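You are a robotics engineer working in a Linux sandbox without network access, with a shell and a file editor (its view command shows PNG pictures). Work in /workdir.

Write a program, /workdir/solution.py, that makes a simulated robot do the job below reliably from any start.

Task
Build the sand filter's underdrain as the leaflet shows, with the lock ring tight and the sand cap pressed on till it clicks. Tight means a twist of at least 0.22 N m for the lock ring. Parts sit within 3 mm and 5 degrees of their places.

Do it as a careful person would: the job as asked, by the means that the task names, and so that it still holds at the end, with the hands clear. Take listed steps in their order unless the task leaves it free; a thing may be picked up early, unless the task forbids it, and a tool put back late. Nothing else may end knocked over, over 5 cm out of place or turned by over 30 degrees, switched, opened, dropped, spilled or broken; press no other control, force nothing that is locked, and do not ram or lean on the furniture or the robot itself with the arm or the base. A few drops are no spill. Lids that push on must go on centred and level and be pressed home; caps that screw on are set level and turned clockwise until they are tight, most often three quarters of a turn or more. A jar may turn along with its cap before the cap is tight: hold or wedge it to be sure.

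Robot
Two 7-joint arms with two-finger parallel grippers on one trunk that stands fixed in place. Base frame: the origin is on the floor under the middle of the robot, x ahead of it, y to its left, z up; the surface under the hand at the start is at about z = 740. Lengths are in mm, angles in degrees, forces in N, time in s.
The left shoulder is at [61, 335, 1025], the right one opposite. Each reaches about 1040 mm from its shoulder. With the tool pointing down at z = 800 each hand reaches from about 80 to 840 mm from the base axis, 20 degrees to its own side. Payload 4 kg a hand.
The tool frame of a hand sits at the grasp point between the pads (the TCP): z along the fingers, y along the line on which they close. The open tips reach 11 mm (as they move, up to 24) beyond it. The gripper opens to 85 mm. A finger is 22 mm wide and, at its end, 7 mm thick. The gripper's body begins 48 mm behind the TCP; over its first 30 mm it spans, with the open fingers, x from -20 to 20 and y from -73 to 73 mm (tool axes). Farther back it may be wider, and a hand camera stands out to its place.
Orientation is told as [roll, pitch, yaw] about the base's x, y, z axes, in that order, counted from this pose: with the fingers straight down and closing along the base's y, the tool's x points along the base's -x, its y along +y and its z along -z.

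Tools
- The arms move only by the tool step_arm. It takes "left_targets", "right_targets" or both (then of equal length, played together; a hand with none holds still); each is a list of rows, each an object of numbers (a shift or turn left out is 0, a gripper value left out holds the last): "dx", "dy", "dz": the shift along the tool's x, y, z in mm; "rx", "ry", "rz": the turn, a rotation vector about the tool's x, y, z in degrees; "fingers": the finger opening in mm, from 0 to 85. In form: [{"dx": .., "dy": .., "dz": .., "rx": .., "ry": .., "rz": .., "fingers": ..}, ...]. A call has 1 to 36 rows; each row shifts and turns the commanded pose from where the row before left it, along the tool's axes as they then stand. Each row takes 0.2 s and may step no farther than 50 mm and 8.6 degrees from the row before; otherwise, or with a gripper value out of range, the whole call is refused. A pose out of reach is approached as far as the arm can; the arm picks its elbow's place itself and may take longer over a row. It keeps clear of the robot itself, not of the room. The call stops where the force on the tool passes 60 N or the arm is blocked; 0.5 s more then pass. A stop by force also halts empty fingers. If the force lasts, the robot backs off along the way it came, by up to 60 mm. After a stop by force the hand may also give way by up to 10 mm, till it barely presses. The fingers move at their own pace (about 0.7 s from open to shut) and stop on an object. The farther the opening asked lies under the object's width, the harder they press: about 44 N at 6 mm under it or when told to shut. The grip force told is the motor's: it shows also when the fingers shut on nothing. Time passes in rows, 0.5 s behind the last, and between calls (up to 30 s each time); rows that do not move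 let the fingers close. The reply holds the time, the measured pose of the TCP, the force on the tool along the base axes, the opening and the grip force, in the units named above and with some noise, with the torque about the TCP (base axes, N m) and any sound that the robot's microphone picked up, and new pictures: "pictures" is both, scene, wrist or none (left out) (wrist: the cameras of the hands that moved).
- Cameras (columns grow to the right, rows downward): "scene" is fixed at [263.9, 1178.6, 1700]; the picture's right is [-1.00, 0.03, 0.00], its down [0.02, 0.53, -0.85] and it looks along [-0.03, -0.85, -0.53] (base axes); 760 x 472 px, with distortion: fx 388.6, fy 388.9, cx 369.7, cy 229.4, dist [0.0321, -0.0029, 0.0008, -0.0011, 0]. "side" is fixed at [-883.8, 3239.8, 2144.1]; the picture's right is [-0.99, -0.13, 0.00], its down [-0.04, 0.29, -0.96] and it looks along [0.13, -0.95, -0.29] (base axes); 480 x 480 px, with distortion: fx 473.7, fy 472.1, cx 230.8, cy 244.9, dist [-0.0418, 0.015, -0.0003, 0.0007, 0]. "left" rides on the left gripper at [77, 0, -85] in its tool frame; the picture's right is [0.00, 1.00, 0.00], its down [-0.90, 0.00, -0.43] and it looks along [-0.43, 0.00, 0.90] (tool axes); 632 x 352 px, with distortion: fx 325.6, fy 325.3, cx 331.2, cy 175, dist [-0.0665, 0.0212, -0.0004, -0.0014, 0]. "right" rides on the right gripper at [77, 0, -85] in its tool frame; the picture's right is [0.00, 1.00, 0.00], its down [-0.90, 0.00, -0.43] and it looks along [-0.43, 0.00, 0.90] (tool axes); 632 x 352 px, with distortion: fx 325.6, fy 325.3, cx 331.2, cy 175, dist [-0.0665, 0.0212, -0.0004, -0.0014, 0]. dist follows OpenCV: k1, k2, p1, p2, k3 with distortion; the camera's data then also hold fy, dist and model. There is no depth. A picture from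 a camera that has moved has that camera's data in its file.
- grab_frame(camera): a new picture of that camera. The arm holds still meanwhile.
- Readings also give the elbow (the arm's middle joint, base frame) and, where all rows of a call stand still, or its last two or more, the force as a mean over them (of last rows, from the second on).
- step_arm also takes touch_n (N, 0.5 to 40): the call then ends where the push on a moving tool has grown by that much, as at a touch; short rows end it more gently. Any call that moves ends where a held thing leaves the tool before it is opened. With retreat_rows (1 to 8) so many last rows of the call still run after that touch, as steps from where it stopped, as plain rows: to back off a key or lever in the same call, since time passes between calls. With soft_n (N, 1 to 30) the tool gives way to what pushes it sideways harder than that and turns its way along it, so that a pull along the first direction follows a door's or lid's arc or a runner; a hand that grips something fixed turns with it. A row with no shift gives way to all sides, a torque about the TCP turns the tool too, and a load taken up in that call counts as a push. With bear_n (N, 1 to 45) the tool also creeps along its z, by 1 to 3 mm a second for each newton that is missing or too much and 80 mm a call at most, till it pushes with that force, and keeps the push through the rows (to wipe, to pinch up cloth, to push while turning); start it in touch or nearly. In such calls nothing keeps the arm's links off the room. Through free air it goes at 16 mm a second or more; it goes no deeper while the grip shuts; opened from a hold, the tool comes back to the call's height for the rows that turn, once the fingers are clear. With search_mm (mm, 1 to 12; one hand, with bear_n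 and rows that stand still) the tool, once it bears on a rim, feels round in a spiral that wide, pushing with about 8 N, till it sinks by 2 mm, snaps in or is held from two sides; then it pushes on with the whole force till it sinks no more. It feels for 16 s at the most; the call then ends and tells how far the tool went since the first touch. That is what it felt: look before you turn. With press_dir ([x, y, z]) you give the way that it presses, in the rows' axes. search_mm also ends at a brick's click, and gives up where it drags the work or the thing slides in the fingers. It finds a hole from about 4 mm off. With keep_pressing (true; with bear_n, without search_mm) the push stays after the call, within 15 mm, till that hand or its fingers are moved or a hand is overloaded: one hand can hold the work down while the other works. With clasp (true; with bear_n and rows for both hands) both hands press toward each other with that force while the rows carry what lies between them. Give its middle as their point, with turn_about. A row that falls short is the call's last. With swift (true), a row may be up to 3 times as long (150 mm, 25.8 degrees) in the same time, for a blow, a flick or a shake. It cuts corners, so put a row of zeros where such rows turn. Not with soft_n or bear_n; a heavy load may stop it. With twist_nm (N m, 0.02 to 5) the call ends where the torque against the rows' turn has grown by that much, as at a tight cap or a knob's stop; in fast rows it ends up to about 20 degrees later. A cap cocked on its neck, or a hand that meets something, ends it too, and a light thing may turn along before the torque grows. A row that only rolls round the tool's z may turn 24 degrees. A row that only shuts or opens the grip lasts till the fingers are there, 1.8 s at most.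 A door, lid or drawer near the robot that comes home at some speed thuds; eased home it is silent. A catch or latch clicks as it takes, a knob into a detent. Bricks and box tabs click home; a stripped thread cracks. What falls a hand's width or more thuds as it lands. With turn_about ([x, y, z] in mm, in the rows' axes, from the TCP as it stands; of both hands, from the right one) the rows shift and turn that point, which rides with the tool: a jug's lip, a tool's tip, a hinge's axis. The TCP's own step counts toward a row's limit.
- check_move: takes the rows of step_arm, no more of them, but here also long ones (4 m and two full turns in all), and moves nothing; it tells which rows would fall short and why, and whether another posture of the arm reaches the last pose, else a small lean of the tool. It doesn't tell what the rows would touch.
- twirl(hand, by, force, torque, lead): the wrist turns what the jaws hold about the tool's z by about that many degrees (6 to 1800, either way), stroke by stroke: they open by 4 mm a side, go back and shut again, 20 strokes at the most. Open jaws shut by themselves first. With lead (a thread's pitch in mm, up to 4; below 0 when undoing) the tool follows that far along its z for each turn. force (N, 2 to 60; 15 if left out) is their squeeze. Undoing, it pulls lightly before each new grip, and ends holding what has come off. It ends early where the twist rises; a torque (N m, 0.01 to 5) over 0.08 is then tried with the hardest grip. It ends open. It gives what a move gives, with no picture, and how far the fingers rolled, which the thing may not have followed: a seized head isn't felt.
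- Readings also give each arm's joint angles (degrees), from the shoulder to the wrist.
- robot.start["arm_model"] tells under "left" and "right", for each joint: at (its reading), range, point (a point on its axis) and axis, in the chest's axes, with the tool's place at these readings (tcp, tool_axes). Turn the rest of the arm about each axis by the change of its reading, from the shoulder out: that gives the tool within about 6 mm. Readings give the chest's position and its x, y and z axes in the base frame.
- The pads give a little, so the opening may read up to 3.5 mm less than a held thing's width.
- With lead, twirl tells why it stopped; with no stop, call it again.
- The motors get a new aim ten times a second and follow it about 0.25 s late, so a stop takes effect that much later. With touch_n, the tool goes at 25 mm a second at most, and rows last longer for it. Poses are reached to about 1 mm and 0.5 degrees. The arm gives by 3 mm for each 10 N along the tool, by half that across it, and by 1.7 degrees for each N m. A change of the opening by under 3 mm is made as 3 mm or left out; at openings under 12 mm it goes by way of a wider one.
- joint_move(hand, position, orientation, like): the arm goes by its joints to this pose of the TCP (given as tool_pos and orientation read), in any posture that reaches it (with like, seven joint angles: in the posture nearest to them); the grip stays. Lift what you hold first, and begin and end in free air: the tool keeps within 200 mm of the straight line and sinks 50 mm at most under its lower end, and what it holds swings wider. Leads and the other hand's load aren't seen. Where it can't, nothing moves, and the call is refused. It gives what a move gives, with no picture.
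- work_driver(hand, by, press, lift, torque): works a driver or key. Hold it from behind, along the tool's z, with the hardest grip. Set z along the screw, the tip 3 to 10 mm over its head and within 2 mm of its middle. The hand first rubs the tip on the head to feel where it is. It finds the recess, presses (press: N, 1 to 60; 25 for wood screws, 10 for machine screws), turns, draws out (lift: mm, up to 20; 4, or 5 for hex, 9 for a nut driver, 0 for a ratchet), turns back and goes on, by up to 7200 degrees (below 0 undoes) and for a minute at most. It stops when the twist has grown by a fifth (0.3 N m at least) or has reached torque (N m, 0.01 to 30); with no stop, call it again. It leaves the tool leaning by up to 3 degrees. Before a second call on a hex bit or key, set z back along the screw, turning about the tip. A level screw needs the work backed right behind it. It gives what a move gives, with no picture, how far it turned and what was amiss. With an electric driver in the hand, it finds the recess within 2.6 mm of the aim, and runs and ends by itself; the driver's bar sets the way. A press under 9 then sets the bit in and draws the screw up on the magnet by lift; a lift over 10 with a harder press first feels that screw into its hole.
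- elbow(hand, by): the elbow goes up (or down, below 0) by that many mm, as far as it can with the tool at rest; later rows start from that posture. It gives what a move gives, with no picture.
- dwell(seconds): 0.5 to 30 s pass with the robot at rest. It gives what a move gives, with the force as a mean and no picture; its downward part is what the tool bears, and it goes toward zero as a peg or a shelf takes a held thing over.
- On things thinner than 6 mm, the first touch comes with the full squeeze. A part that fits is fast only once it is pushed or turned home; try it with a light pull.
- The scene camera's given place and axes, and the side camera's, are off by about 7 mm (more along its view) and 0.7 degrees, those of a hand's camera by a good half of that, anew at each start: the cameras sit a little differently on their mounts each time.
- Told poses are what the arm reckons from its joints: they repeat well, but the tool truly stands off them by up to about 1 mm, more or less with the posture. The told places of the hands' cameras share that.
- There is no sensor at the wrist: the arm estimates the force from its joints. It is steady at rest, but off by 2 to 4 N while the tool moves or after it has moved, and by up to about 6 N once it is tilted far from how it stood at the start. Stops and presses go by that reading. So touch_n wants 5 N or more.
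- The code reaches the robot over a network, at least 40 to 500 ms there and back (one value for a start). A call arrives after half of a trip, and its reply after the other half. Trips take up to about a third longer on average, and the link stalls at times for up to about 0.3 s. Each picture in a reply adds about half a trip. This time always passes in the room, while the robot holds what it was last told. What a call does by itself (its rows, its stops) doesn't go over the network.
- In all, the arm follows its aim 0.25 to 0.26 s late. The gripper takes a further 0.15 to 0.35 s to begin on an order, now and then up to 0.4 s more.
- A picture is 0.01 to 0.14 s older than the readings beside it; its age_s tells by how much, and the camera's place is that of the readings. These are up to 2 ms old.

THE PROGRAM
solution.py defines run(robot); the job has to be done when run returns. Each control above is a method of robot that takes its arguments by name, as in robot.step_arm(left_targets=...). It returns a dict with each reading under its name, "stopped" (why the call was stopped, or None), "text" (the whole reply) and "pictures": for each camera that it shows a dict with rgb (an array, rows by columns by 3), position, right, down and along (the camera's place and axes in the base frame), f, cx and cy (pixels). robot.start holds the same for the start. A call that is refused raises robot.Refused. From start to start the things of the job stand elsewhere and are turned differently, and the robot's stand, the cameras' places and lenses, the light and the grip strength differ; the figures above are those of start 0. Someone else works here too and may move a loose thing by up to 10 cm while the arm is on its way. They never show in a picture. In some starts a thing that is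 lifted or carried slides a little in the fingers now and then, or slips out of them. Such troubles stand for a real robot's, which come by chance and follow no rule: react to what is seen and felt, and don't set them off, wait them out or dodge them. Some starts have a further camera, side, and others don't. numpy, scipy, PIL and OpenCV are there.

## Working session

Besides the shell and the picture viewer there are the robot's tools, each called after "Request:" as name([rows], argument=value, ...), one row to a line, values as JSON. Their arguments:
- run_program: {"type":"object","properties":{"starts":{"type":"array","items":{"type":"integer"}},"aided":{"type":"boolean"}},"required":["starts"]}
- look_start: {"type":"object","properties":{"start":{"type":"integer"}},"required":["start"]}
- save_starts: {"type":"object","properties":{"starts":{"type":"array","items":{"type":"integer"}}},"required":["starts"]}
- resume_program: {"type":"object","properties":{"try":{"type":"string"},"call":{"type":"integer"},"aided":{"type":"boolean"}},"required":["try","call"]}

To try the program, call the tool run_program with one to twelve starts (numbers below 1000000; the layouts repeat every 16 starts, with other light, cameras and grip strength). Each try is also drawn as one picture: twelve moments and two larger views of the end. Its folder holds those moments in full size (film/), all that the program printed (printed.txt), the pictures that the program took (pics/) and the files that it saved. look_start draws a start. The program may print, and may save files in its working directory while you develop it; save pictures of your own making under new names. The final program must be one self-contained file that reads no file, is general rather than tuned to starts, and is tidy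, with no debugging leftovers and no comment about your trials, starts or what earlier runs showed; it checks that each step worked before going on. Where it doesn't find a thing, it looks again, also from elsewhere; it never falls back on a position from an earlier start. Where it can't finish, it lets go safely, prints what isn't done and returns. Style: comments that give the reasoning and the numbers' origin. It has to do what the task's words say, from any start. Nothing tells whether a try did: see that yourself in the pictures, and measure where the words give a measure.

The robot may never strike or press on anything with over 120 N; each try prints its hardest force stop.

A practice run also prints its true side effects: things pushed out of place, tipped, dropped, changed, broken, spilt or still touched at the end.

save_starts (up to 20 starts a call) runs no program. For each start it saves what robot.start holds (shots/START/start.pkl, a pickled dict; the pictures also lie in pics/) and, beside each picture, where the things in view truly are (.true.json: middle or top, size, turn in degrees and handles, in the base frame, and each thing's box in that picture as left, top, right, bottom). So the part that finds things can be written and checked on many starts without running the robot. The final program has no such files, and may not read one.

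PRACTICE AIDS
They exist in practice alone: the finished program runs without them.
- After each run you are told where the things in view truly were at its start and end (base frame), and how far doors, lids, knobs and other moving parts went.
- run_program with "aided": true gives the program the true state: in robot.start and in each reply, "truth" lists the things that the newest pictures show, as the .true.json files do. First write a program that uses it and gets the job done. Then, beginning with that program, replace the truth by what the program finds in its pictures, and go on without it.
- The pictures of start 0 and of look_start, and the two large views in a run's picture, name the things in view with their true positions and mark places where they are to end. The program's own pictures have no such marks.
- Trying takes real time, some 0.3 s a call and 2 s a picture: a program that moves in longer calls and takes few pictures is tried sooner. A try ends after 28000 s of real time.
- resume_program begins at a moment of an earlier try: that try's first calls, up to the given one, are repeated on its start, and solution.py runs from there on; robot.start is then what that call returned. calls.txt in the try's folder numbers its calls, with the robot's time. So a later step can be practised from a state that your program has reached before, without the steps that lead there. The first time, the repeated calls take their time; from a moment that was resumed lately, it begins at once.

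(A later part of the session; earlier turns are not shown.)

View /workdir/runs/072_start434/film.png

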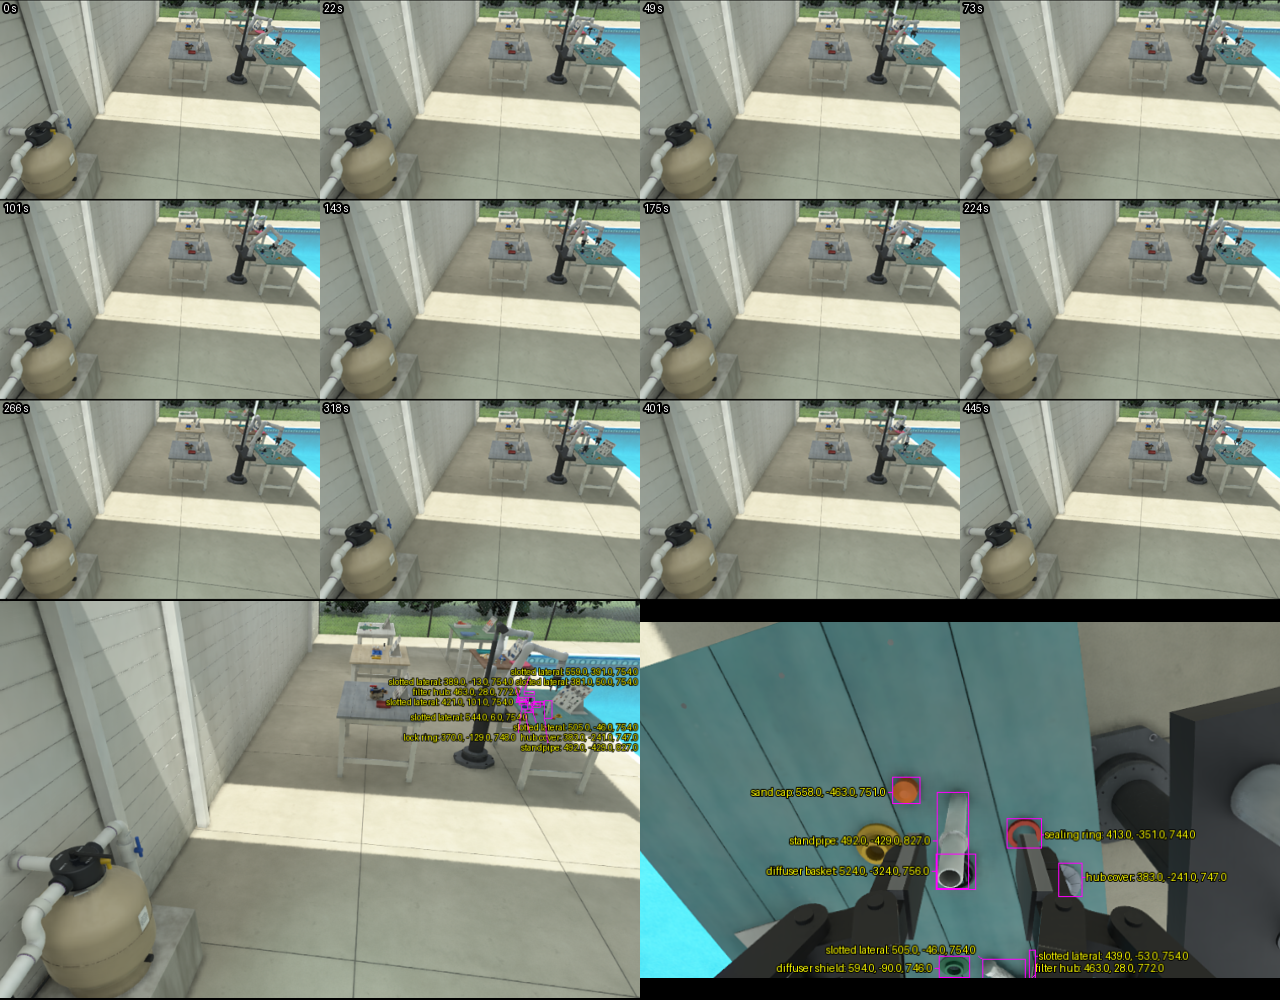

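```bash
cd /workdir && wc -l src/*.py && cat src/80_job.py | sed -n 1,330p
```

```text
   107 src/10_geometry.py
    94 src/20_mesh.py
   134 src/30_parts.py
   416 src/40_vision.py
   251 src/50_arm.py
   216 src/60_world.py
    73 src/65_grasps.py
   329 src/70_hands.py
   742 src/80_job.py
  2362 total
# ---------------------------------------------------------------------------
# The job.
# ---------------------------------------------------------------------------

STAR = 134.0                                    # from the hub's axis to the laterals' ends
WEDGE = 108.0                                   # from the hub's axis to where the laterals are held back
THREAD, LEAD = 55.0, 3.0                        # where the lock ring meets its thread, and its travel in one turn
TIGHT = 0.32                                    # N m: the 0.22 asked for, with an ample margin
JUST_TIGHT = 0.26                               # where a weak grip gives no more: 0.22 and the reading's noise
# A lateral swings about its neck, 42 from its middle, and the neck has 0.75 of play:
# up to this angle its middle stays within the 3 mm allowed.
SKEW = 3.0
OVER_SEAL = 28.0                                # finger tips over the spigot's rim: a seal hanging from it stands up to 22 high
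PATIENCE = 14                                   # steps in a row that may bring the job no further


def slots(hub):
    """The laterals' poses round a hub: knob inside the wall, collar outside, lying on the table."""
    return [hub @ pose(level(a) * (STAR - 50) + Z * 14, turn(Z * a) @ turn(Y * 90)) for a in range(0, 360, 45)]


def slot_tool(slot):
    """The tool pose that holds a lateral in a slot, with the camera over the hub."""
    return pose(slot[:3, 3] + Z * (tip_reach(LATERAL.width) - 11), tool_axes(heading(slot[:3, 2])))


class Job(Hands):
    def __init__(self, robot):
        super().__init__(robot)
        self.site = None                        # the hub's pose for the building
        self.tight = self.clicked = self.straight = self.astray = False

    def loose(self, *kinds):
        return [t for t in self.world.things if not t.built_in and t.kind in (kinds or PARTS)]

    def in_star(self, thing, centre):
        """In the way of a lateral or, if it is tall, of the hand that brings one."""
        spare = 45 if thing.cloud[:, 2].max() > self.world.table + 40 else 12
        return np.linalg.norm(thing.cloud[:, :2] - centre[:2], axis=1).min() < STAR + spare

    def choose_site(self):
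        """A place that both hands reach, with room for the laterals and the fewest things to be cleared off it."""
        world, hub = self.world, self.world.one(HUB)
        fixed = [t for t in world.things if t.kind not in PARTS]
        places = [np.array([x, y, world.table]) for x in range(380, 640, 10) for y in range(-200, 201, 10)]
        best = np.inf, None
        for place in places:
            # The highest that a hand gets is over the pipe's top, or holding the pipe over the hub.
            top = pose(place + Z * 270, DOWN)
            # The left hand is to reach every notch; the farthest lies straight away from its shoulder.
            far = pose(place + level(heading(place - self.left.shoulder)) * (STAR - 50) + Z * 70, DOWN)
            spans = [norm(self.left.wrist(far))] + [norm(arm.wrist(top)) for arm in self.arms]
            short = max(STAR + 10 - world.room_on_table(place), max(spans) - FARTHEST + 15)
            if short > 20 or any(self.in_star(t, place) for t in fixed):
                continue
            cost = max(short, 0) + norm(place - hub.pose[:3, 3]) / 1000 + abs(place[0] - 500) / 500 + abs(place[1]) / 500
            for thing in self.loose():
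                if thing is not hub and self.in_star(thing, place):
                    under_hub = thing_clearance(HUB, pose(place), thing.cloud) < 15
                    cost += 2 if thing.kind is PIPE else 0.3 if thing.kind is LATERAL and not under_hub else 1
            if cost < best[0]:
                best = cost, place
        if best[1] is None:
            raise Setback("there is no room to build")
        # The last joint can't turn the camera toward the elbow, so no notch should point straight away from it.
        self.site = min((pose(best[1], turn(Z * yaw)) for yaw in range(0, 45, 3)),
                        key=lambda site: max(abs(self.left.twist(slot_tool(slot))) for slot in slots(site)))
        log('SITE', best[0], self.site[:3, 3], heading(self.site[:3, 0]), [round(self.left.twist(slot_tool(s))) for s in slots(self.site)]) #D

    @staticmethod
    def can_put(arm, at, points, gap):
        thing, tool = arm.held, at @ inverse(arm.grip)
        return (arm.reaches(tool, 10) and arm.reaches(viewpoint(tool)) and abs(arm.twist(tool)) < 140
                and thing_clearance(thing.kind, at, points) >= gap
                and clearance(arm, tool, arm.opening + 14, points) >= gap / 2)

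    def free_spot(self, arm, taker=None):
        """The nearest pose off the site where the held thing can be set down, and taken again from straight above.

        If the hand can't lean far enough to set it right, it goes as far as it can."""
        world, thing, kind, taker = self.world, arm.held, arm.held.kind, taker or arm
        points, centre = world.obstacles(but=[thing]), self.site[:3, 3]
        places = [np.array([x, y, world.table]) for x in range(300, 801, 20) for y in range(-600, 601, 20)]
        places = [p for p in places if world.room_on_table(p) > kind.size + 10 and norm(p - centre) > STAR]
        places.sort(key=lambda p: norm(p - thing.middle))
        rooms = [(p, np.linalg.norm(points[:, :2] - p[:2], axis=1).min()) for p in places]
        right, yaw = righting_pitch(kind, arm.grip[:3, 2]), yaw_of(arm.aim)

        def put(place, pitch, spin=0):
            return kind.laid(place, tool_axes(yaw + spin, pitch) @ arm.grip[:3, :3])

        pitches = [p for p in np.linspace(right, 0, int(abs(right) / 2) + 1)
                   if headroom(arm, put(centre, p) @ inverse(arm.grip), arm.opening + 14) > 7]
        for pitch, gap in product(pitches[::5], (35, 20, 10)):
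            for place in (p for p, room in rooms if room > kind.radius + gap):
                for spin in (0, 30, -30, 60, -60, 90, -90, 120, -120, 150, -150, 180):
                    at = put(place, pitch, spin)
                    if self.can_put(arm, at, points, gap):
                        there = Thing(kind, at)
                        there.settle(world.table)
                        again = next(usual_grasps(there, world.table))[1]
                        if (not self.in_star(there, centre + unit(place - centre) * 15)
                                and taker.reaches(again, 25) and (kind is not LATERAL or abs(taker.twist(again)) < 140)):
                            log('   spot', place, 'pitch', pitch, 'of', right, 'spin', spin, 'gap', gap) #D
                            return at
        raise Setback("there is no room to set the %s down" % kind.name)

    def relocate(self, things, taker=None):
        """Move the first of these things that the fingers can get at to a free spot, or else what lies next to it."""
        first = things[0]
        neighbours = [t for t in self.loose() if norm(t.middle - first.middle) < t.kind.size + first.kind.size + 25]
        for thing in things + sorted(neighbours, key=lambda t: norm(t.middle - first.middle)):
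            grasp, ready = self.any_grasp(thing), thing.ready(self.world.table)
            if grasp:
                arm = self.pick(thing, grasp)
                log('RELOCATE') #D
                self.set_down(arm, self.free_spot(arm, taker))
                if not ready:                   # how it has settled is looked at afresh
                    thing.doubt = 30.0
                return None
        return self.drag(first)

    def place_hub(self):
        hub = self.world.one(HUB)
        for thing in self.loose():
            if thing is not hub and self.in_star(thing, self.site[:3, 3]):
                if thing.kind is not LATERAL or thing_clearance(HUB, self.site, thing.cloud) < 12:
                    return self.relocate([thing])
        grasp = self.best_grasp(hub, usual_grasps)
        if grasp is None:
            return self.relocate([hub])
        arm, points = self.pick(hub, grasp), self.world.obstacles(but=[hub])
        poses = sorted((self.site @ pose(rotation=turn(Z * a)) for a in range(0, 360, 45)),
                       key=lambda p: norm(turn_vector(p[:3, :3] @ hub.pose[:3, :3].T)))
        poses = [p for p in poses if self.can_put(arm, p, points, 8)]
        self.set_down(arm, poses[0] if poses else self.free_spot(arm))
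        hub.built_in = bool(poses) and not hub.doubt and norm(hub.pose[:3, 3] - self.site[:3, 3]) < 10
        return None

    def built(self, kind):
        return next((t for t in self.world.all(kind) if t.built_in), None)

    def move_built(self, change):
        for thing in self.world.things:
            if thing.built_in:
                thing.pose = change @ thing.pose

    def refit(self, pictures, thing, kind=None):
        """Refit one built-in part, or a feature of it, and move all that is built in along with it."""
        kind, others = kind or thing.kind, self.world.others(thing)
        fit = refine_around(pictures, kind, thing.pose, others=others)
        if fit.support < 0.6 and kind is thing.kind:
            elsewhere = refind(pictures, kind, thing.pose, 110, others=others).pose
            fit = best_fit([fit, refine_around(pictures, kind, elsewhere, others=others)])
        change = fit.pose @ inverse(thing.pose)
        log('   refit', kind.name, fit.support, fit.share, fit.pose[:3, 3], 'moved', fit.pose[:3, 3] - thing.pose[:3, 3], heading(change[:3, 0])) #D
        self.astray = fit.support < 0.4         # the hub's black edges on black bring it down to 0.7 as it is
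        if self.astray:
            raise Setback("the %s isn't where it was" % kind.name)
        self.move_built(change)
        if self.built(LATERAL):
            self.site = self.world.one(HUB).pose

    def find_hub(self, pictures, close=True):
        """The hub slides easily, so it is looked for each time, by the parts of it that still show."""
        hub = self.world.one(HUB)
        self.refit(pictures, self.built(LOCK) or self.built(COVER) or hub)
        if close and not self.built(LOCK) and not self.loose(LATERAL):
            self.refit(pictures, hub, MOUTH)    # what the next part goes over; the cover has a millimetre of play
        return hub

    def find_laterals(self, pictures):
        """Refit the laterals round the hub, and from their necks its turn. Returns those that were seen in a notch."""
        hub, laterals, seen = self.world.one(HUB), self.world.all(LATERAL), []
        spokes = np.array([level(a) * r + Z * 20 for a in range(0, 360, 45) for r in range(60, 130, 8)])

        def white(yaw):
            points = carry(hub.pose, spokes @ turn(Z * yaw).T)
            return sum(np.isin(p.class_at(p.project(points)), (WHITE, GREY)).sum() for p in pictures)

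        yaws = np.arange(-22.5, 22.5, 1.5)
        counts = np.array([white(yaw) for yaw in yaws])
        yaw = heading(sum(level(8 * a) for a in yaws[counts > 0.7 * counts.max()])) / 8
        hub.pose = hub.pose @ pose(rotation=turn(Z * yaw))
        for lateral, slot in zip(laterals, slots(hub.pose)):
            lateral.pose = slot
        for lateral in laterals:
            # It can swing by 6 degrees about its neck.
            starts = (lateral.pose @ pose(Z * -42, turn(X * skew)) @ pose(Z * 42) for skew in (0, -3, 3, -6, 6))
            others = self.world.others(lateral)
            fit = best_fit(refine(pictures, LATERAL, start, others=others) for start in starts)
            if fit.support > 0.65 and fit.share > 0.6 and right_way_round(pictures, fit, ON_TABLE, others) is fit:
                lateral.pose = fit.pose
                seen.append(lateral)
        if seen:
            necks = [heading(carry(inverse(hub.pose) @ t.pose, Z * -42)) for t in seen]
            hub.pose = hub.pose @ pose(rotation=turn(Z * np.median(wrap(np.array(necks), 45))))
        log('   laterals', len(seen), heading(hub.pose[:3, 0]), [np.round(self.off_slot(t)[1:], 1) for t in seen]) #D
        return seen

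    def off_slot(self, lateral):
        """The slot nearest to a lateral, and how many mm and degrees it lies off that."""
        slot = min(slots(self.world.one(HUB).pose), key=lambda s: norm(s[:3, 3] - lateral.middle))
        return slot, norm(lateral.middle - slot[:3, 3]), wrap(heading(lateral.axis) - heading(slot[:3, 2]))

    def slip_in(self, arm, slot):
        """Lower the held lateral into its notch. The wall has only 0.7 mm of play between collar and knob."""
        def at(up, out):
            return shifted(slot, Z * up + slot[:3, 2] * out) @ inverse(arm.grip)

        # The collar passes the wall first, well outside. Then the knob does, drawn inward.
        arm.settle(at(26, 1.5))
        way = (22, 1.5), (17, 1.5), (17, -0.2), (17, -0.2), (12, -0.2), (8, 0.2), (6, 0.7)
        stop = arm.follow([at(up, out) for up, out in way], touch_n=7)
        log('   mid', stop, (arm.held.middle - slot[:3, 3]) @ slot[:3, :3]) #D
        # The collar catches 3 mm over the table unless the knob is drawn up against the wall.
        for out in (0.7, 1.5, 2.3) if not stop else ():
            arm.follow([at(5, out), at(2, out), at(-1, out), at(-4, out)], touch_n=7)
            log('   down', (arm.held.middle - slot[:3, 3]) @ slot[:3, :3], arm.force, arm.joints) #D
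            if arm.held.middle[2] < slot[2, 3] + 1.8:
                return
        raise Setback("a lateral didn't go into its notch")

    def add_lateral(self):
        world, hub = self.world, self.world.one(HUB)
        free = [n for n, slot in enumerate(slots(hub.pose))
                if not any(t.built_in and norm(t.middle - slot[:3, 3]) < 20 for t in world.all(LATERAL))]

        def blockers(n, gap=6):
            slot = slots(hub.pose)[n]
            return [t for t in self.loose() if thing_clearance(LATERAL, slot, t.cloud) < gap
                    or gap_to_boxes(hand_boxes(LATERAL.width + 14), carry(inverse(slot_tool(slot)), t.cloud)) < gap]

        tools = [slot_tool(slot) for slot in slots(hub.pose)]
        able = [(arm, n) for arm in self.arms for n in free
                if arm.reaches(shifted(tools[n], Z * 40), -5) and abs(arm.twist(tools[n])) < 170]
        if not able:
            raise Setback("a notch is out of reach")
        options = []
        for lateral in self.loose(LATERAL):
            grasps_by = {arm: self.best_grasp(lateral, usual_grasps, [arm], max_lean=0) for arm in self.arms}
            for arm, n in able:
                grasp = grasps_by[arm]
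                if grasp and blockers(n) in ([], [lateral]):
                    cost = grasp.cost + abs(arm.twist(tools[n]) - arm.twist(grasp.tool)) / 60
                    options.append((cost - 30 * self.in_star(lateral, hub.middle), lateral, grasp, n))
        if not options:
            in_the_way = [t for n in free for t in blockers(n) if t.kind is not LATERAL]
            return self.relocate(in_the_way + self.loose(LATERAL), able[0][0])
        _, lateral, grasp, n = min(options, key=lambda option: option[0])
        arm = self.pick(lateral, grasp)
        log('INSERT', n, 'twist', arm.twist(slot_tool(slots(hub.pose)[n]))) #D
        # Below the spigot's top it goes by touch, in case the hub has been shifted. The picture then tells.
        self.travel(arm, arm.within_reach(shifted(tools[n], Z * 65)))
        arm.go(shifted(tools[n], Z * 40), 15, touch_n=8)
        picture = self.look(arm)
        self.check_grip(arm, picture)
        slot = slots(self.find_hub([picture]).pose)[n]
        if not alike(slot_tool(slot), tools[n], 15, 15):
            hub.built_in = bool(self.built(LATERAL))    # a bare hub is put back on the site
            raise Setback("the hub has been moved")
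        if blockers(n, 3) not in ([], [lateral]):
            raise Setback("something lies before the notch")
        self.slip_in(arm, slot)
        lateral.built_in = True
        self.let_go(arm)
        lateral.pose = slot
        fit = world.track(arm.look(), lateral)[0]
        log('   seated', fit.support, fit.share, (fit.pose[:3, 3] - slot[:3, 3]) @ slot[:3, :3], angle_between(fit.pose[:3, 2], slot[:3, 2])) #D
        if fit.support < 0.55 or not alike(fit.pose, slot, 6, 9):
            lateral.built_in, lateral.doubt = False, 30.0
            raise Setback("a lateral doesn't lie in its notch")
        return None if self.loose(LATERAL) else self.check_star()

    def look_at_work(self):
        """Pictures of the work from three sides."""
        arm, hub, pictures = self.use(self.working), self.built(HUB), []
        for twist in sorted((-120, 0, 120), key=lambda t: t * np.copysign(1, -arm.twist(arm.tool))):
            yaw = heading(hub.middle - arm.shoulder) + 180 - twist
            view = pose(hub.pose[:3, 3] + Z * 280 - level(yaw) * 45, tool_axes(yaw))
            self.travel(arm, arm.within_reach(view), fingers=85)
            pictures.append(arm.look())
        return pictures

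    def find_work(self):
        """What wasn't found from close by is looked for from above. A bare hub counts as a loose part again."""
        if self.built(LATERAL):
            self.find_hub(self.look_at_work(), close=False)
        else:
            hub = self.world.one(HUB)
            hub.built_in, hub.doubt, self.astray = False, 100.0, False

    def check_star(self):
        """The cover will lock the laterals in, so all of them are looked at once more before it goes on."""
        pictures = self.look_at_work()
        self.find_hub(pictures, close=False)
        seen = self.find_laterals(pictures)
        for lateral in self.world.all(LATERAL):
            if lateral not in seen:
                lateral.built_in, lateral.doubt = False, 30.0
        if len(seen) < 8:
            raise Setback("only %d laterals are seen in their notches" % len(seen))

    def line_up(self, arm, twist):
        """Look at the spigot or the pipe from just beside the held part. Returns the frame at its top."""
        kind, post = arm.held.kind, self.built(PIPE) or self.built(HUB)
        beside = pose((kind.radius + 18, 0, PIPE_SLIDE + 7 if kind is PIPE else 22))
        for _ in range(3):
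            top = carry(post.pose, Z * post.kind.length)
            views = {a: pose(top, turn(Z * a)) @ beside @ inverse(arm.grip) for a in range(0, 360, 10)}
            yaw = min(views, key=lambda a: (not arm.reaches(views[a]), abs(arm.twist(views[a]) - twist)))
            self.travel(arm, views[yaw])
            picture = arm.look()
            self.check_grip(arm, picture)
            if post.kind is HUB:
                self.find_hub([picture])
            else:
                self.find_pipe(picture)
            found = pose(carry(post.pose, Z * post.kind.length), swing(Z, post.axis) @ turn(Z * yaw))
            if norm(found[:3, 3] - top) < 8:    # else it was seen at too much of a slant
                return found
        raise Setback("the hub doesn't stay in its place")

    def find_pipe(self, picture):
        """The pipe may lean a little in the bore, and the two hands see it up to 2 mm apart."""
        pipe = self.built(PIPE)
        starts = [pipe.pose] + [shifted(pipe.pose, X * x + Y * y) for x, y in product((-3, 3), repeat=2)]
        fit = best_fit(refine_around([picture], PIPE, at, (3, 3, 0, 1, 1, 0), self.world.others(pipe)) for at in starts)
        log('   pipe', fit.support, fit.share, fit.pose[:3, 3] - self.world.one(HUB).pose[:3, 3], fit.pose[:3, 2] * 175) #D
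        self.astray = fit.support < 0.65        # a true fit gives 0.8 and more, a false one about 0.5
```

```bash
cd /workdir && export OMP_NUM_THREADS=1 OPENBLAS_NUM_THREADS=1; cat dev/sheet2.py; ls runs/072_start434/pics/*.png | wc -l; ls runs/072_start434/pics/*.png | tail -50 | xargs -n1 basename | tr '\n' ' '; cat dev/build.sh; cat dev/resume.sh
```

```text
import sys,glob,os
from PIL import Image, ImageDraw
run,a,b,cols,sc=sys.argv[1],int(sys.argv[2]),int(sys.argv[3]),int(sys.argv[4]),float(sys.argv[5])
fs=[f for f in sorted(glob.glob(f'runs/{run}/pics/*.png')) if ('left' in f or 'right' in f) and a<=int(os.path.basename(f)[:3])<=b]
w,h=int(632*sc),int(352*sc)
sh=Image.new('RGB',(w*cols,h*((len(fs)+cols-1)//cols)))
for i,f in enumerate(fs):
    im=Image.open(f).convert('RGB').resize((w,h)); ImageDraw.Draw(im).text((3,3),os.path.basename(f)[:-4],fill=(255,255,0)); sh.paste(im,((i%cols)*w,(i//cols)*h))
sh.save(sys.argv[6] if len(sys.argv)>6 else '/tmp/a.png'); print(len(fs),sh.size)
88
116_left.png 118_left.png 122_left.png 127_left.png 129_left.png 132_left.png 137_left.png 145_left.png 147_left.png 149_left.png 155_left.png 164_left.png 167_left.png 169_left.png 174_left.png 184_left.png 186_left.png 189_left.png 192_left.png 194_left.png 199_left.png 208_left.png 210_left.png 213_left.png 219_left.png 225_left.png 227_left.png 230_left.png 235_left.png 243_left.png 246_left.png 249_left.png 252_right.png 254_right.png 260_right.png 267_right.png 270_right.png 273_right.png 276_right.png 279_right.png 282_right.png 286_right.png 289_right.png 292_right.png 295_right.png 298_right.png 301_right.png 304_right.png 307_right.png 310_right.png #!/bin/bash
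# build.sh [main file]  -> dev build with logging
cd /workdir; cat src/*.py dev/debug.py ${1:-/dev/null} > solution.py; python3 -c "import solution" && rm -f log.txt && wc -l solution.py
#!/bin/bash
# resume.sh runs/NNN_startS/name.state main.py : dev build whose RESUME(robot) gives the Job at that state
cd /workdir; python3 - "$1" > /tmp/res.py <<'PY'
import sys,base64,pickle
am=pickle.load(open('/workdir/shots/0/start.pkl','rb'))['arm_model']
print("import base64 as _b64\n_S=%r\n_AM=%r"%(base64.b64encode(open(sys.argv[1],'rb').read()),am))
print("def RESUME(robot):\n    robot.start.setdefault('arm_model',_AM); j=Job(robot); load_state(j,_pk.loads(_b64.b64decode(_S))); return j")
PY
cat $2 >> /tmp/res.py; dev/build.sh /tmp/res.py
```

```bash
cd /workdir && sed -n 330,742p src/80_job.py
```

```text
        self.astray = fit.support < 0.65        # a true fit gives 0.8 and more, a false one about 0.5
        if self.astray:
            raise Setback("the standpipe isn't where it was")
        pipe.pose = fit.pose

    def hook_seal(self, arm, top):
        """The inner finger fills the seal's hole, so the seal has to drop the last 22 mm. It only drops if no
        part of it lies on the rim: its far side is hooked over the spigot, drawn up against it, and levelled."""
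        def at(out, up, tilt):
            return top @ pose((0, out, up), turn(X * -tilt)) @ inverse(arm.grip)

        # A tilt of 12 degrees puts the far side 3 mm under the rim and the near side 4 mm over it.
        arm.settle(at(2, 9, 12))
        self.expect(arm.go(at(2, 0.5, 12), 4, touch_n=7))
        self.expect(arm.go(at(-1.2, 0.5, 12)))
        arm.follow([at(-0.9, -0.5, 8), at(-0.6, -1.5, 4), at(-0.3, -2.2, 2), at(-0.2, -3.5, 1)], touch_n=6)

    def find_seal(self, picture):
        """Refit the seal on the spigot, where it may hang at any height and lean any way, and the hub under it."""
        hub, seal, votes = self.built(HUB), self.world.one(SEAL), evidence(picture, SEAL)
        # With 1 mm of play it can lean by 10 degrees on the spigot, and by up to 60 where it hangs from the rim.
        hangs = [pose(Z * up) for up in (SEAL.seat, 44, 50, 56, HUB.length)]
        hangs += [pose(Z * up, turn(level(a) * tilt))
                  for up, tilt in ((44, 10), (52, 10), (56, 20), (57, 38), (57, 55)) for a in range(0, 360, 30)]
        starts = (slide(picture, SEAL, hub.pose @ hang, votes, 15)[1] for hang in hangs)
        fit = best_fit(refine([picture], SEAL, start, FREE, others=[hub], reaches=WIDE) for start in starts)
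        log('   find seal', fit.support, fit.share, carry(fit.pose, SEAL.middle) - hub.pose[:3, 3], angle_between(fit.pose[:3, 2], Z)) #D
        truth('seal', 'filter hub') #D
        if fit.support < 0.6:
            seal.doubt = 30.0
            raise Setback("the sealing ring isn't on the spigot")
        seal.pose = fit.pose
        # Hooking it on draws the hub along. The steeper it hangs, the farther the spigot lies toward its high side.
        places = [np.append((seal.pose[:3, 3] - seal.axis * d)[:2], hub.pose[2, 3]) for d in (0, 3, 6, 9, 12)]
        mouth = best_fit(refine([picture], MOUTH, pose(place), others=self.world.others(hub)) for place in places)
        self.move_built(pose(mouth.pose[:3, 3] - hub.pose[:3, 3]))
        self.refit([picture], hub, MOUTH)

    def wipe_seal(self, arm):
        """A straight push only wedges a side that hangs on the rim, so the shut fingers wipe it down and outward.

        A seal that hangs steeply would only rock under them. They go into its hole first, and draw it to the middle."""
        seal, foot = self.world.one(SEAL), self.built(HUB).pose[:3, 3]
        high = level(heading(-seal.axis))

        def tips_at(out, up):
            return pose(foot + high * out + Z * (HUB.length + up + tip_reach(0)), tool_axes(yaw_of(arm.aim)))

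        # The seal's wall lies from 17.5 to 25 off the axis. A wipe that ends beyond it would tip the seal over.
        start, end = (4, 14), (22, 2)
        if seal.tilt > 35:                      # the shut fingers have 3 mm of room in its hole
            start, end = (np.dot(seal.middle - foot, high) - 10, 2), (3.5, 2)
        arm.set_fingers(0)
        self.expect(arm.go(tips_at(start[0], OVER_SEAL)))
        if not arm.go(tips_at(*start), 6, touch_n=8):
            arm.settle(tips_at(*start), 0.8)
        arm.go(tips_at(*end), 3, touch_n=12)
        log('   wiped seal', start, bool(arm.reply['stopped']), carry(arm.tool, Z * tip_reach(0)) - foot, arm.force) #D
        self.expect(arm.nudge(Z * (OVER_SEAL - end[1]), step=10))

    def press_seal(self, arm):
        """The seal may catch aslant as it drops. The fingers straddle the spigot and push it home, one on its high side."""
        def over_spigot(yaw, up=OVER_SEAL):
            return pose(self.seat_of(SEAL, HUB.length + up + tip_reach(38))[:3, 3], tool_axes(yaw))

        seal, yaw, wedged = self.world.one(SEAL), yaw_of(arm.aim), False
        depth = HUB.length + 8 - SEAL.seat - SEAL.length
        for _ in range(6):
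            self.travel(arm, over_spigot(yaw), fingers=38)
            self.find_seal(arm.look())
            # On the spigot's top end it stands up to 2 mm over the rim; the picture may add 1.5 to that.
            high, over = heading(-seal.axis), seal.cloud[:, 2].max() - self.world.table - HUB.length
            on_rim = over > (0 if wedged else 3.5)
            if on_rim or seal.tilt > 8:
                yaw = min(high + 90, high - 90, key=lambda a: abs(arm.twist(over_spigot(a))))
                self.travel(arm, over_spigot(yaw))
            wedged = not on_rim                 # that is, if the push that follows doesn't go through
            if on_rim:
                self.wipe_seal(arm)
                continue
            arm.settle(over_spigot(yaw, 8), 0.8)
            got = self.lower(arm, depth, touch=9)
            log('   pressed seal', got, 'of', depth, arm.force) #D
            self.expect(arm.nudge(Z * got, step=15))
            if got > depth - 4:
                break
        self.expect(arm.go(viewpoint(over_spigot(yaw, 0))))

    def thread_on(self, arm):
        """Lower the held part over the spigot or the pipe, or the pipe into the spigot, down to where it rests."""
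        thing, kind = arm.held, arm.held.kind
        rest = self.seat_of(kind)[2, 3]
        first = -140 if kind is LOCK else np.clip(arm.twist(arm.tool), -100, 100)
        # Further tries look from other sides, from where a picture errs in other ways.
        for twist in first - np.copysign((0, 70, 140), first):
            top = self.line_up(arm, twist)
            if kind is SEAL:
                return self.hook_seal(arm, top)
            drift = np.zeros(3)
            for aside in (0, 0, 1, -1):         # the play is under 1 mm, and the arm drifts by as much on its way down
                arm.settle(top @ pose(X * aside - drift + Z * 5) @ inverse(arm.grip))
                self.lower(arm, thing.pose[2, 3] - rest + 5)
                log('   lowered', carry(inverse(top), thing.pose[:3, 3]), 'height', thing.pose[2, 3] - self.world.table, 'seat', kind.seat, arm.force) #D
                if thing.pose[2, 3] < rest + 4:     # a held part's height is known to about 2.5 mm
                    return None
                drift = np.clip(drift + (carry(inverse(top), thing.pose[:3, 3]) - X * aside) * (0.7, 0.7, 0), -1, 1)
            self.expect(arm.nudge(Z * (top[2, 3] + 15 - thing.pose[2, 3]), step=10))
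        raise Setback("the %s doesn't go on" % kind.name)

    def seat_of(self, kind, height=None):
        """Where a part rests when it is put on: on the hub's axis, or on the pipe's if it rides on that."""
        post = self.built(PIPE) if kind in (BASKET, SHIELD, CAP) else self.built(HUB)
        height = height or (THREAD if kind is LOCK else kind.seat)
        return post.pose @ pose(Z * (self.world.table + height - post.pose[2, 3]))

    @staticmethod
    def on_seat(at, seat):
        """One picture gives the height to about 2 mm and the tilt to 3 degrees; the limits are twice that and more."""
        return norm(at[:3, 3] - seat[:3, 3]) < 5.5 and angle_between(at[:3, 2], seat[:3, 2]) < 8

    def confirm(self, arm, thing, height=None):
        """See that a part which has been let go sits level and centred on its seat; in doubt, from three sides."""
        kind, step = thing.kind, np.copysign(70, arm.twist(arm.tool))
        thing.pose = self.seat_of(kind, height)
        for spin in (0, step, step):
            if spin:
                self.travel(arm, arm.within_reach(pose(thing.middle, turn(Z * spin)) @ pose(-thing.middle) @ arm.aim))
            picture, others = arm.look(), self.world.others(thing)
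            starts = thing.pose, slide(picture, kind, thing.pose, evidence(picture, kind), 5)[1]
            fit = best_fit(refine([picture], kind, start, FREE, others=others) for start in starts)
            log('   seated', fit.support, fit.share, fit.pose[:3, 3] - thing.pose[:3, 3], angle_between(fit.pose[:3, 2], thing.axis)) #D
            truth(thing.kind.name, 'filter hub') #D
            # Half of the pipe's outline lies against the white laterals, and the shield's is green on teal.
            if fit.support > {PIPE: 0.5, SHIELD: 0.62}.get(kind, 0.7) and self.on_seat(fit.pose, thing.pose):
                thing.built_in = True
                return
        thing.built_in, thing.doubt = False, 30.0
        raise Setback("the %s isn't on its seat" % kind.name)

    def add_part(self, thing):
        kind, seat = thing.kind, self.seat_of(thing.kind)
        if self.on_seat(thing.pose, seat):
            thing.pose, thing.built_in = seat, True
            return None
        if kind is SEAL and norm((thing.middle - seat[:3, 3])[:2]) < 16:        # it hangs on the spigot
            arm = self.use(self.working)
        else:
            lean = 90 if kind is PIPE else 0
            grasp = thing.ready(self.world.table) and self.best_grasp(thing, usual_grasps, max_lean=lean)
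            if not grasp:                       # a leaning grasp only fetches it to where it can be taken upright
                return self.relocate([thing])
            arm = self.pick(thing, grasp)
            arm.sounds.clear()                  # the cap's click may come as soon as it is put on
            self.thread_on(arm)
            if kind is LOCK:                    # a third of a turn, so that it stays level when it is let go
                arm.nudge(-Z * 1.5)
                arm.roll(120, lead=LEAD, twist_nm=0.4)
            self.let_go(arm)
        if kind is SEAL:
            thing.pose = self.seat_of(SEAL)
            self.press_seal(arm)
        return self.confirm(arm, thing, THREAD - LEAD / 3 if kind is LOCK else None)

    def wedge(self, arm):
        """Stand the other hand's shut fingers between two laterals, leaning clear of this hand as it rolls."""
        world, hub, helper = self.world, self.world.one(HUB), self.other(arm)
        things = world.obstacles()
        hand = box_cloud(hand_boxes(LOCK.width + 10), 30)
        swept = np.vstack([carry(arm.tool @ pose(rotation=turn(Z * a)), hand) for a in range(0, 360, 20)])
        best = np.inf, None
        for between in np.arange(22.5, 360, 45):
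            out = hub.pose[:3, :3] @ level(between)
            side = angle_between(out, level(heading(helper.shoulder - hub.middle)) + helper.sign * Y)
            for lean in (30, 40) if side < 90 else ():
                for yaw in range(0, 360, 20):
                    axes = turn(np.cross(Z, out) * lean) @ tool_axes(yaw)
                    tool = pose(hub.pose[:3, 3] + out * WEDGE + Z * 11 - axes[:, 2] * tip_reach(0), axes)
                    way = (tool, backed(tool, 30), backed(tool, 60))
                    if all(helper.reaches(p, 5) and abs(helper.twist(p)) < 150 for p in way):
                        gap = min(headroom(helper, tool, 0), clearance(helper, tool, 0, swept) - 10,
                                  *(clearance(helper, p, 0, things) for p in way))
                        if gap > 4:
                            best = min(best, (side / 10 + lean / 10 - min(gap, 14), tool), key=lambda b: b[0])
        if best[1] is None:
            raise Setback("there is no room to hold the hub")
        log('WEDGE', best[0], best[1][:3, 3] - hub.pose[:3, 3], to_rpy(best[1][:3, :3]), helper.twist(best[1])) #D
        self.travel(helper, backed(best[1], 60), fingers=0)
        self.expect(helper.go(best[1], 15, touch_n=8))
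        helper.rest()
        return helper

    def screw_stroke(self, arm, ring, feel):
        """Grip the ring and turn it as far as the wrist goes, or till it is tight. Returns the greatest twist felt."""
        def screw(angle, **options):
            start = arm.tool
            stop = arm.roll(angle, lead=LEAD, **options)
            turned = wrap(heading((inverse(start) @ arm.tool)[:3, 0]) - angle / 2) + angle / 2
            ring.pose = shifted(ring.pose, -Z * LEAD / 360 * turned)
            return stop

        def to_go():
            return (ring.pose[2, 3] - self.world.table - LOCK.seat) / LEAD * 360

        arm.set_fingers(LOCK.width - 11)
        if arm.opening < LOCK.width - 6:
            raise Setback("the fingers didn't close on the lock ring")
        zero = feel()                           # the reading creeps by up to 0.1 N m, so it is counted from here
        arm.nudge(-Z * 1.5)                     # about 3 N, to keep the thread in touch
        if to_go() > 35:
            screw(min(to_go() - 25, arm.room_to_roll(1)), twist_nm=0.6)
            if feel() - zero < TIGHT:
                zero = feel()
            elif to_go() > 360:
                raise Setback("the lock ring binds before it is down")
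        log('   stroke', to_go(), arm.room_to_roll(1), zero, arm.tool[:3, 3], arm.reply['stopped']) #D
        # Once the star is held, each degree adds up to 0.26 N m, and a stop by torque would come too late.
        twists = [feel() - zero]
        while to_go() < 35 and arm.room_to_roll(1) > 5 and twists[-1] < TIGHT:
            self.expect(screw(1 if twists[-1] > 0.08 else 2 if to_go() > -90 else 4))
            twists.append(feel() - zero)
            log('   twist', to_go(), twists[-1], arm.reply[arm.side + '_torque'][2]) #D
            if max(twists[:-8], default=0) > max(0.15, *twists[-8:]):      # it grows no more: the pads slip
                break
        return max(twists)

    def tighten(self):
        """Screw the lock ring down in strokes while the other hand holds the star back and feels the twist."""
        hub, ring, arm = self.built(HUB), self.built(LOCK), self.use(self.working)

        def over_ring(yaw):
            return pose(ring.pose[:3, 3] + Z * (LOCK.tips + tip_reach(LOCK.width)), tool_axes(yaw))

        yaw = min(range(0, 360, 10), key=lambda a: abs(arm.twist(over_ring(a)) + 140))
        self.travel(arm, viewpoint(over_ring(yaw)), fingers=LOCK.width + 12)
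        picture = arm.look()
        self.find_hub([picture])
        self.find_laterals([picture])
        self.come_down(arm, over_ring(yaw))
        helper = self.wedge(arm)
        lever, twist = carry(helper.tool, Z * 18) - hub.pose[:3, 3], 0.0

        def feel():
            """A resting arm's force reading is steady, unlike the torque reading of the turning one."""
            return np.cross(arm.reply[helper.side + "_force"], lever)[2] / 1000

        for stroke in range(9):                 # four or five strokes make the three turns
            twist = max(twist, self.screw_stroke(arm, ring, feel))
            if twist >= (TIGHT if stroke < 6 else JUST_TIGHT):
                print("The lock ring holds a twist of %.2f N m." % twist)
                return self.release_ring(arm, ring)
            arm.set_fingers(LOCK.width + 11)
            height = max(over_ring(0)[2, 3], arm.tool[2, 3] - 3)
            self.expect(arm.go(pose((*arm.tool[:2, 3], height), tool_axes(yaw_of(arm.tool)))))
            self.expect(arm.roll(-arm.room_to_roll(-1)))
        raise Setback("the lock ring doesn't get tight")

    def release_ring(self, arm, ring):
        helper = self.other(arm)
        self.expect(arm.roll(-4))               # takes the load off the other hand
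        self.expect(helper.go(backed(helper.aim, 70)))
        self.park(helper)
        # The laterals have 6 degrees of play and trail when the hub turns. Turned on till all
        # of them trail, and then back by just over half of that play, they point straight out.
        arm.roll(14, 3)
        arm.roll(-4.7, 1)
        self.move_built(pose(np.append(arm.tool[:2, 3] - ring.pose[:2, 3], 0)))
        arm.hold(ring, ring.pose)
        self.let_go(arm)
        ring.pose = self.seat_of(LOCK, LOCK.seat)
        picture = arm.look()
        self.find_hub([picture])
        self.find_laterals([picture])
        self.tight = True
        truth('lateral', 'filter hub', 'lock') #D

    def press_cap(self):
        """Press on the cap's top with the shut fingers, harder and harder, till it is heard to click."""
        arm, cap = self.use(self.working), self.built(CAP)
        tool = pose(carry(cap.pose, Z * CAP.length) + Z * tip_reach(0), tool_axes(yaw_of(arm.aim)))
        self.travel(arm, backed(tool, 12), fingers=0)
        arm.settle(backed(tool, 8), 0.6)
        if self.lower(arm, 16) > 13:
            raise Setback("the fingers didn't meet the cap")
        for push in (15, 25, 35, 45):
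            if not self.heard_click():
                arm.follow([arm.aim] * 8, bear_n=push)
                log('   press', push, arm.tool[2, 3] - tip_reach(0) - self.world.table, arm.force, arm.sounds) #D
        if not self.heard_click():
            arm.nudge(-Z * 16, step=2)          # the arm gives 3 mm for each 10 N: up to about 53 N
        self.clicked = self.heard_click()
        self.expect(arm.go(viewpoint(arm.aim)))
        self.confirm(arm, cap)
        if not self.clicked:
            raise Setback("the cap didn't click")

    def heard_click(self):
        return any(re.search("snap|click", sound) for sound in self.working.sounds)

    def straighten(self, lateral):
        """Straddle a lateral near its end and shut the fingers to just over its width, in line with its notch."""
        slot, points = self.off_slot(lateral)[0], self.world.obstacles(but=[lateral])
        tips = carry(slot, Z * 22) - Z * 7
        for arm in sorted(self.arms, key=lambda a: a is not self.working):
            for pitch in (0, 10, 20):           # the camera points outward, and the hand may lean away from the basket
                axes = tool_axes(heading(slot[:3, 2]) + 180, pitch)
                tool = pose(tips - axes[:, 2] * tip_reach(LATERAL.width), axes)
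                way = (tool, backed(tool, 25), backed(tool, 50))
                if all(arm.reaches(p) and abs(arm.twist(p)) < 160 and clearance(arm, p, 50, points) > 8 for p in way):
                    self.travel(self.use(arm), backed(tool, 50), fingers=50)
                    self.come_down(arm, tool)
                    arm.set_fingers(LATERAL.width + 1.5)
                    arm.set_fingers(LATERAL.width + 14)
                    return self.expect(arm.go(backed(tool, 50), 15))
        raise Setback("the fingers can't get at a crooked lateral")

    def inspect(self):
        """Look at the finished work, and set crooked laterals straight."""
        pictures = self.look_at_work()
        self.find_hub(pictures)
        seen = self.find_laterals(pictures)
        truth('lateral', 'filter hub', 'lock', 'cover', 'seal', 'pipe', 'basket', 'shield', 'cap') #D
        crooked = [t for t in seen if abs(self.off_slot(t)[2]) > SKEW]
        for lateral in crooked:
            self.straighten(lateral)
        if len(seen) < 8:
            raise Setback("only %d laterals are seen in their places" % len(seen))
        self.straight = not crooked

    def next_step(self):
        if not self.prepared:
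            return self.prepare()
        if self.working and self.working.flipped:
            self.park(self.working)
        if self.world.missing():
            return self.search()
        if self.site is None:
            return self.choose_site()
        if self.astray:
            return self.find_work()
        due = min(self.loose(), key=lambda t: PARTS.index(t.kind), default=None)
        fallen = [t for t in self.loose() if not t.ready(self.world.table) and (t is not due or t.kind in (HUB, LATERAL))]
        if fallen:
            return self.relocate(fallen)
        if self.loose(HUB):
            return self.place_hub()
        if self.loose(LATERAL):
            return self.add_lateral()
        if self.built(LOCK) and not self.tight:
            return self.tighten()
        if due:
            return self.add_part(due)
        if not self.clicked:
            return self.press_cap()
        return self.inspect()

    def recover(self):
        """After a setback: both hands clear, and what is still held set down on a free spot."""
        for arm in sorted(self.arms, key=lambda a: a is self.working):
            self.withdraw(arm)
            if arm is not self.working or arm.flipped:
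                self.park(arm)
            if arm.held is not None:
                self.set_down(arm, self.free_spot(arm))
            elif arm is self.working:
                self.look(arm)

    def left_to_do(self):
        todo = ["build in: " + t.kind.name for t in self.loose()] + ["find: " + kind.name for kind in self.world.missing()]
        checks = ((self.tight, "tighten the lock ring"), (self.clicked, "press the cap on"),
                  (self.straight, "check the laterals"))
        return todo + [text for done, text in checks if not done]

    @staticmethod
    def attempt(step, *arguments):
        """Whether a step went through. Whatever stops it, the hands still have to be cleared afterwards."""
        try:
            step(*arguments)
        except Exception as why:
            print("Setback:", why)
            log('SETBACK', why if isinstance(why, Setback) else __import__('traceback').format_exc()) #D
            return False
        return True

    def build(self):
        """Take step after step, until the job is done or gets no further."""
        shortest, idle, well = np.inf, 0, True
        while self.left_to_do() and idle < PATIENCE:
            well = (well or self.attempt(self.recover)) and self.attempt(self.next_step)
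            left = len(self.left_to_do())
            shortest, idle = min(left, shortest), 0 if left < shortest else idle + 1
            mark(self) #D
        if not well:
            self.attempt(self.recover)

    def give_up(self, arm):
        """Lower what a hand still holds onto whatever is under it, and let go."""
        arm.nudge(-Z * (arm.held.cloud[:, 2].min() - self.world.table), touch_n=7)
        self.let_go(arm)

    def finish(self):
        """Leave the hands empty and clear of the work."""
        for arm in sorted(self.arms, key=lambda a: a is self.working):
            if arm.held is not None:
                self.attempt(self.give_up, arm)
            self.attempt(self.park, arm)


def run(robot):
    job = Job(robot)
    job.build()
    job.finish()
    todo = job.left_to_do()
    print("Not done: " + "; ".join(todo) if todo else "The underdrain is built.")
```

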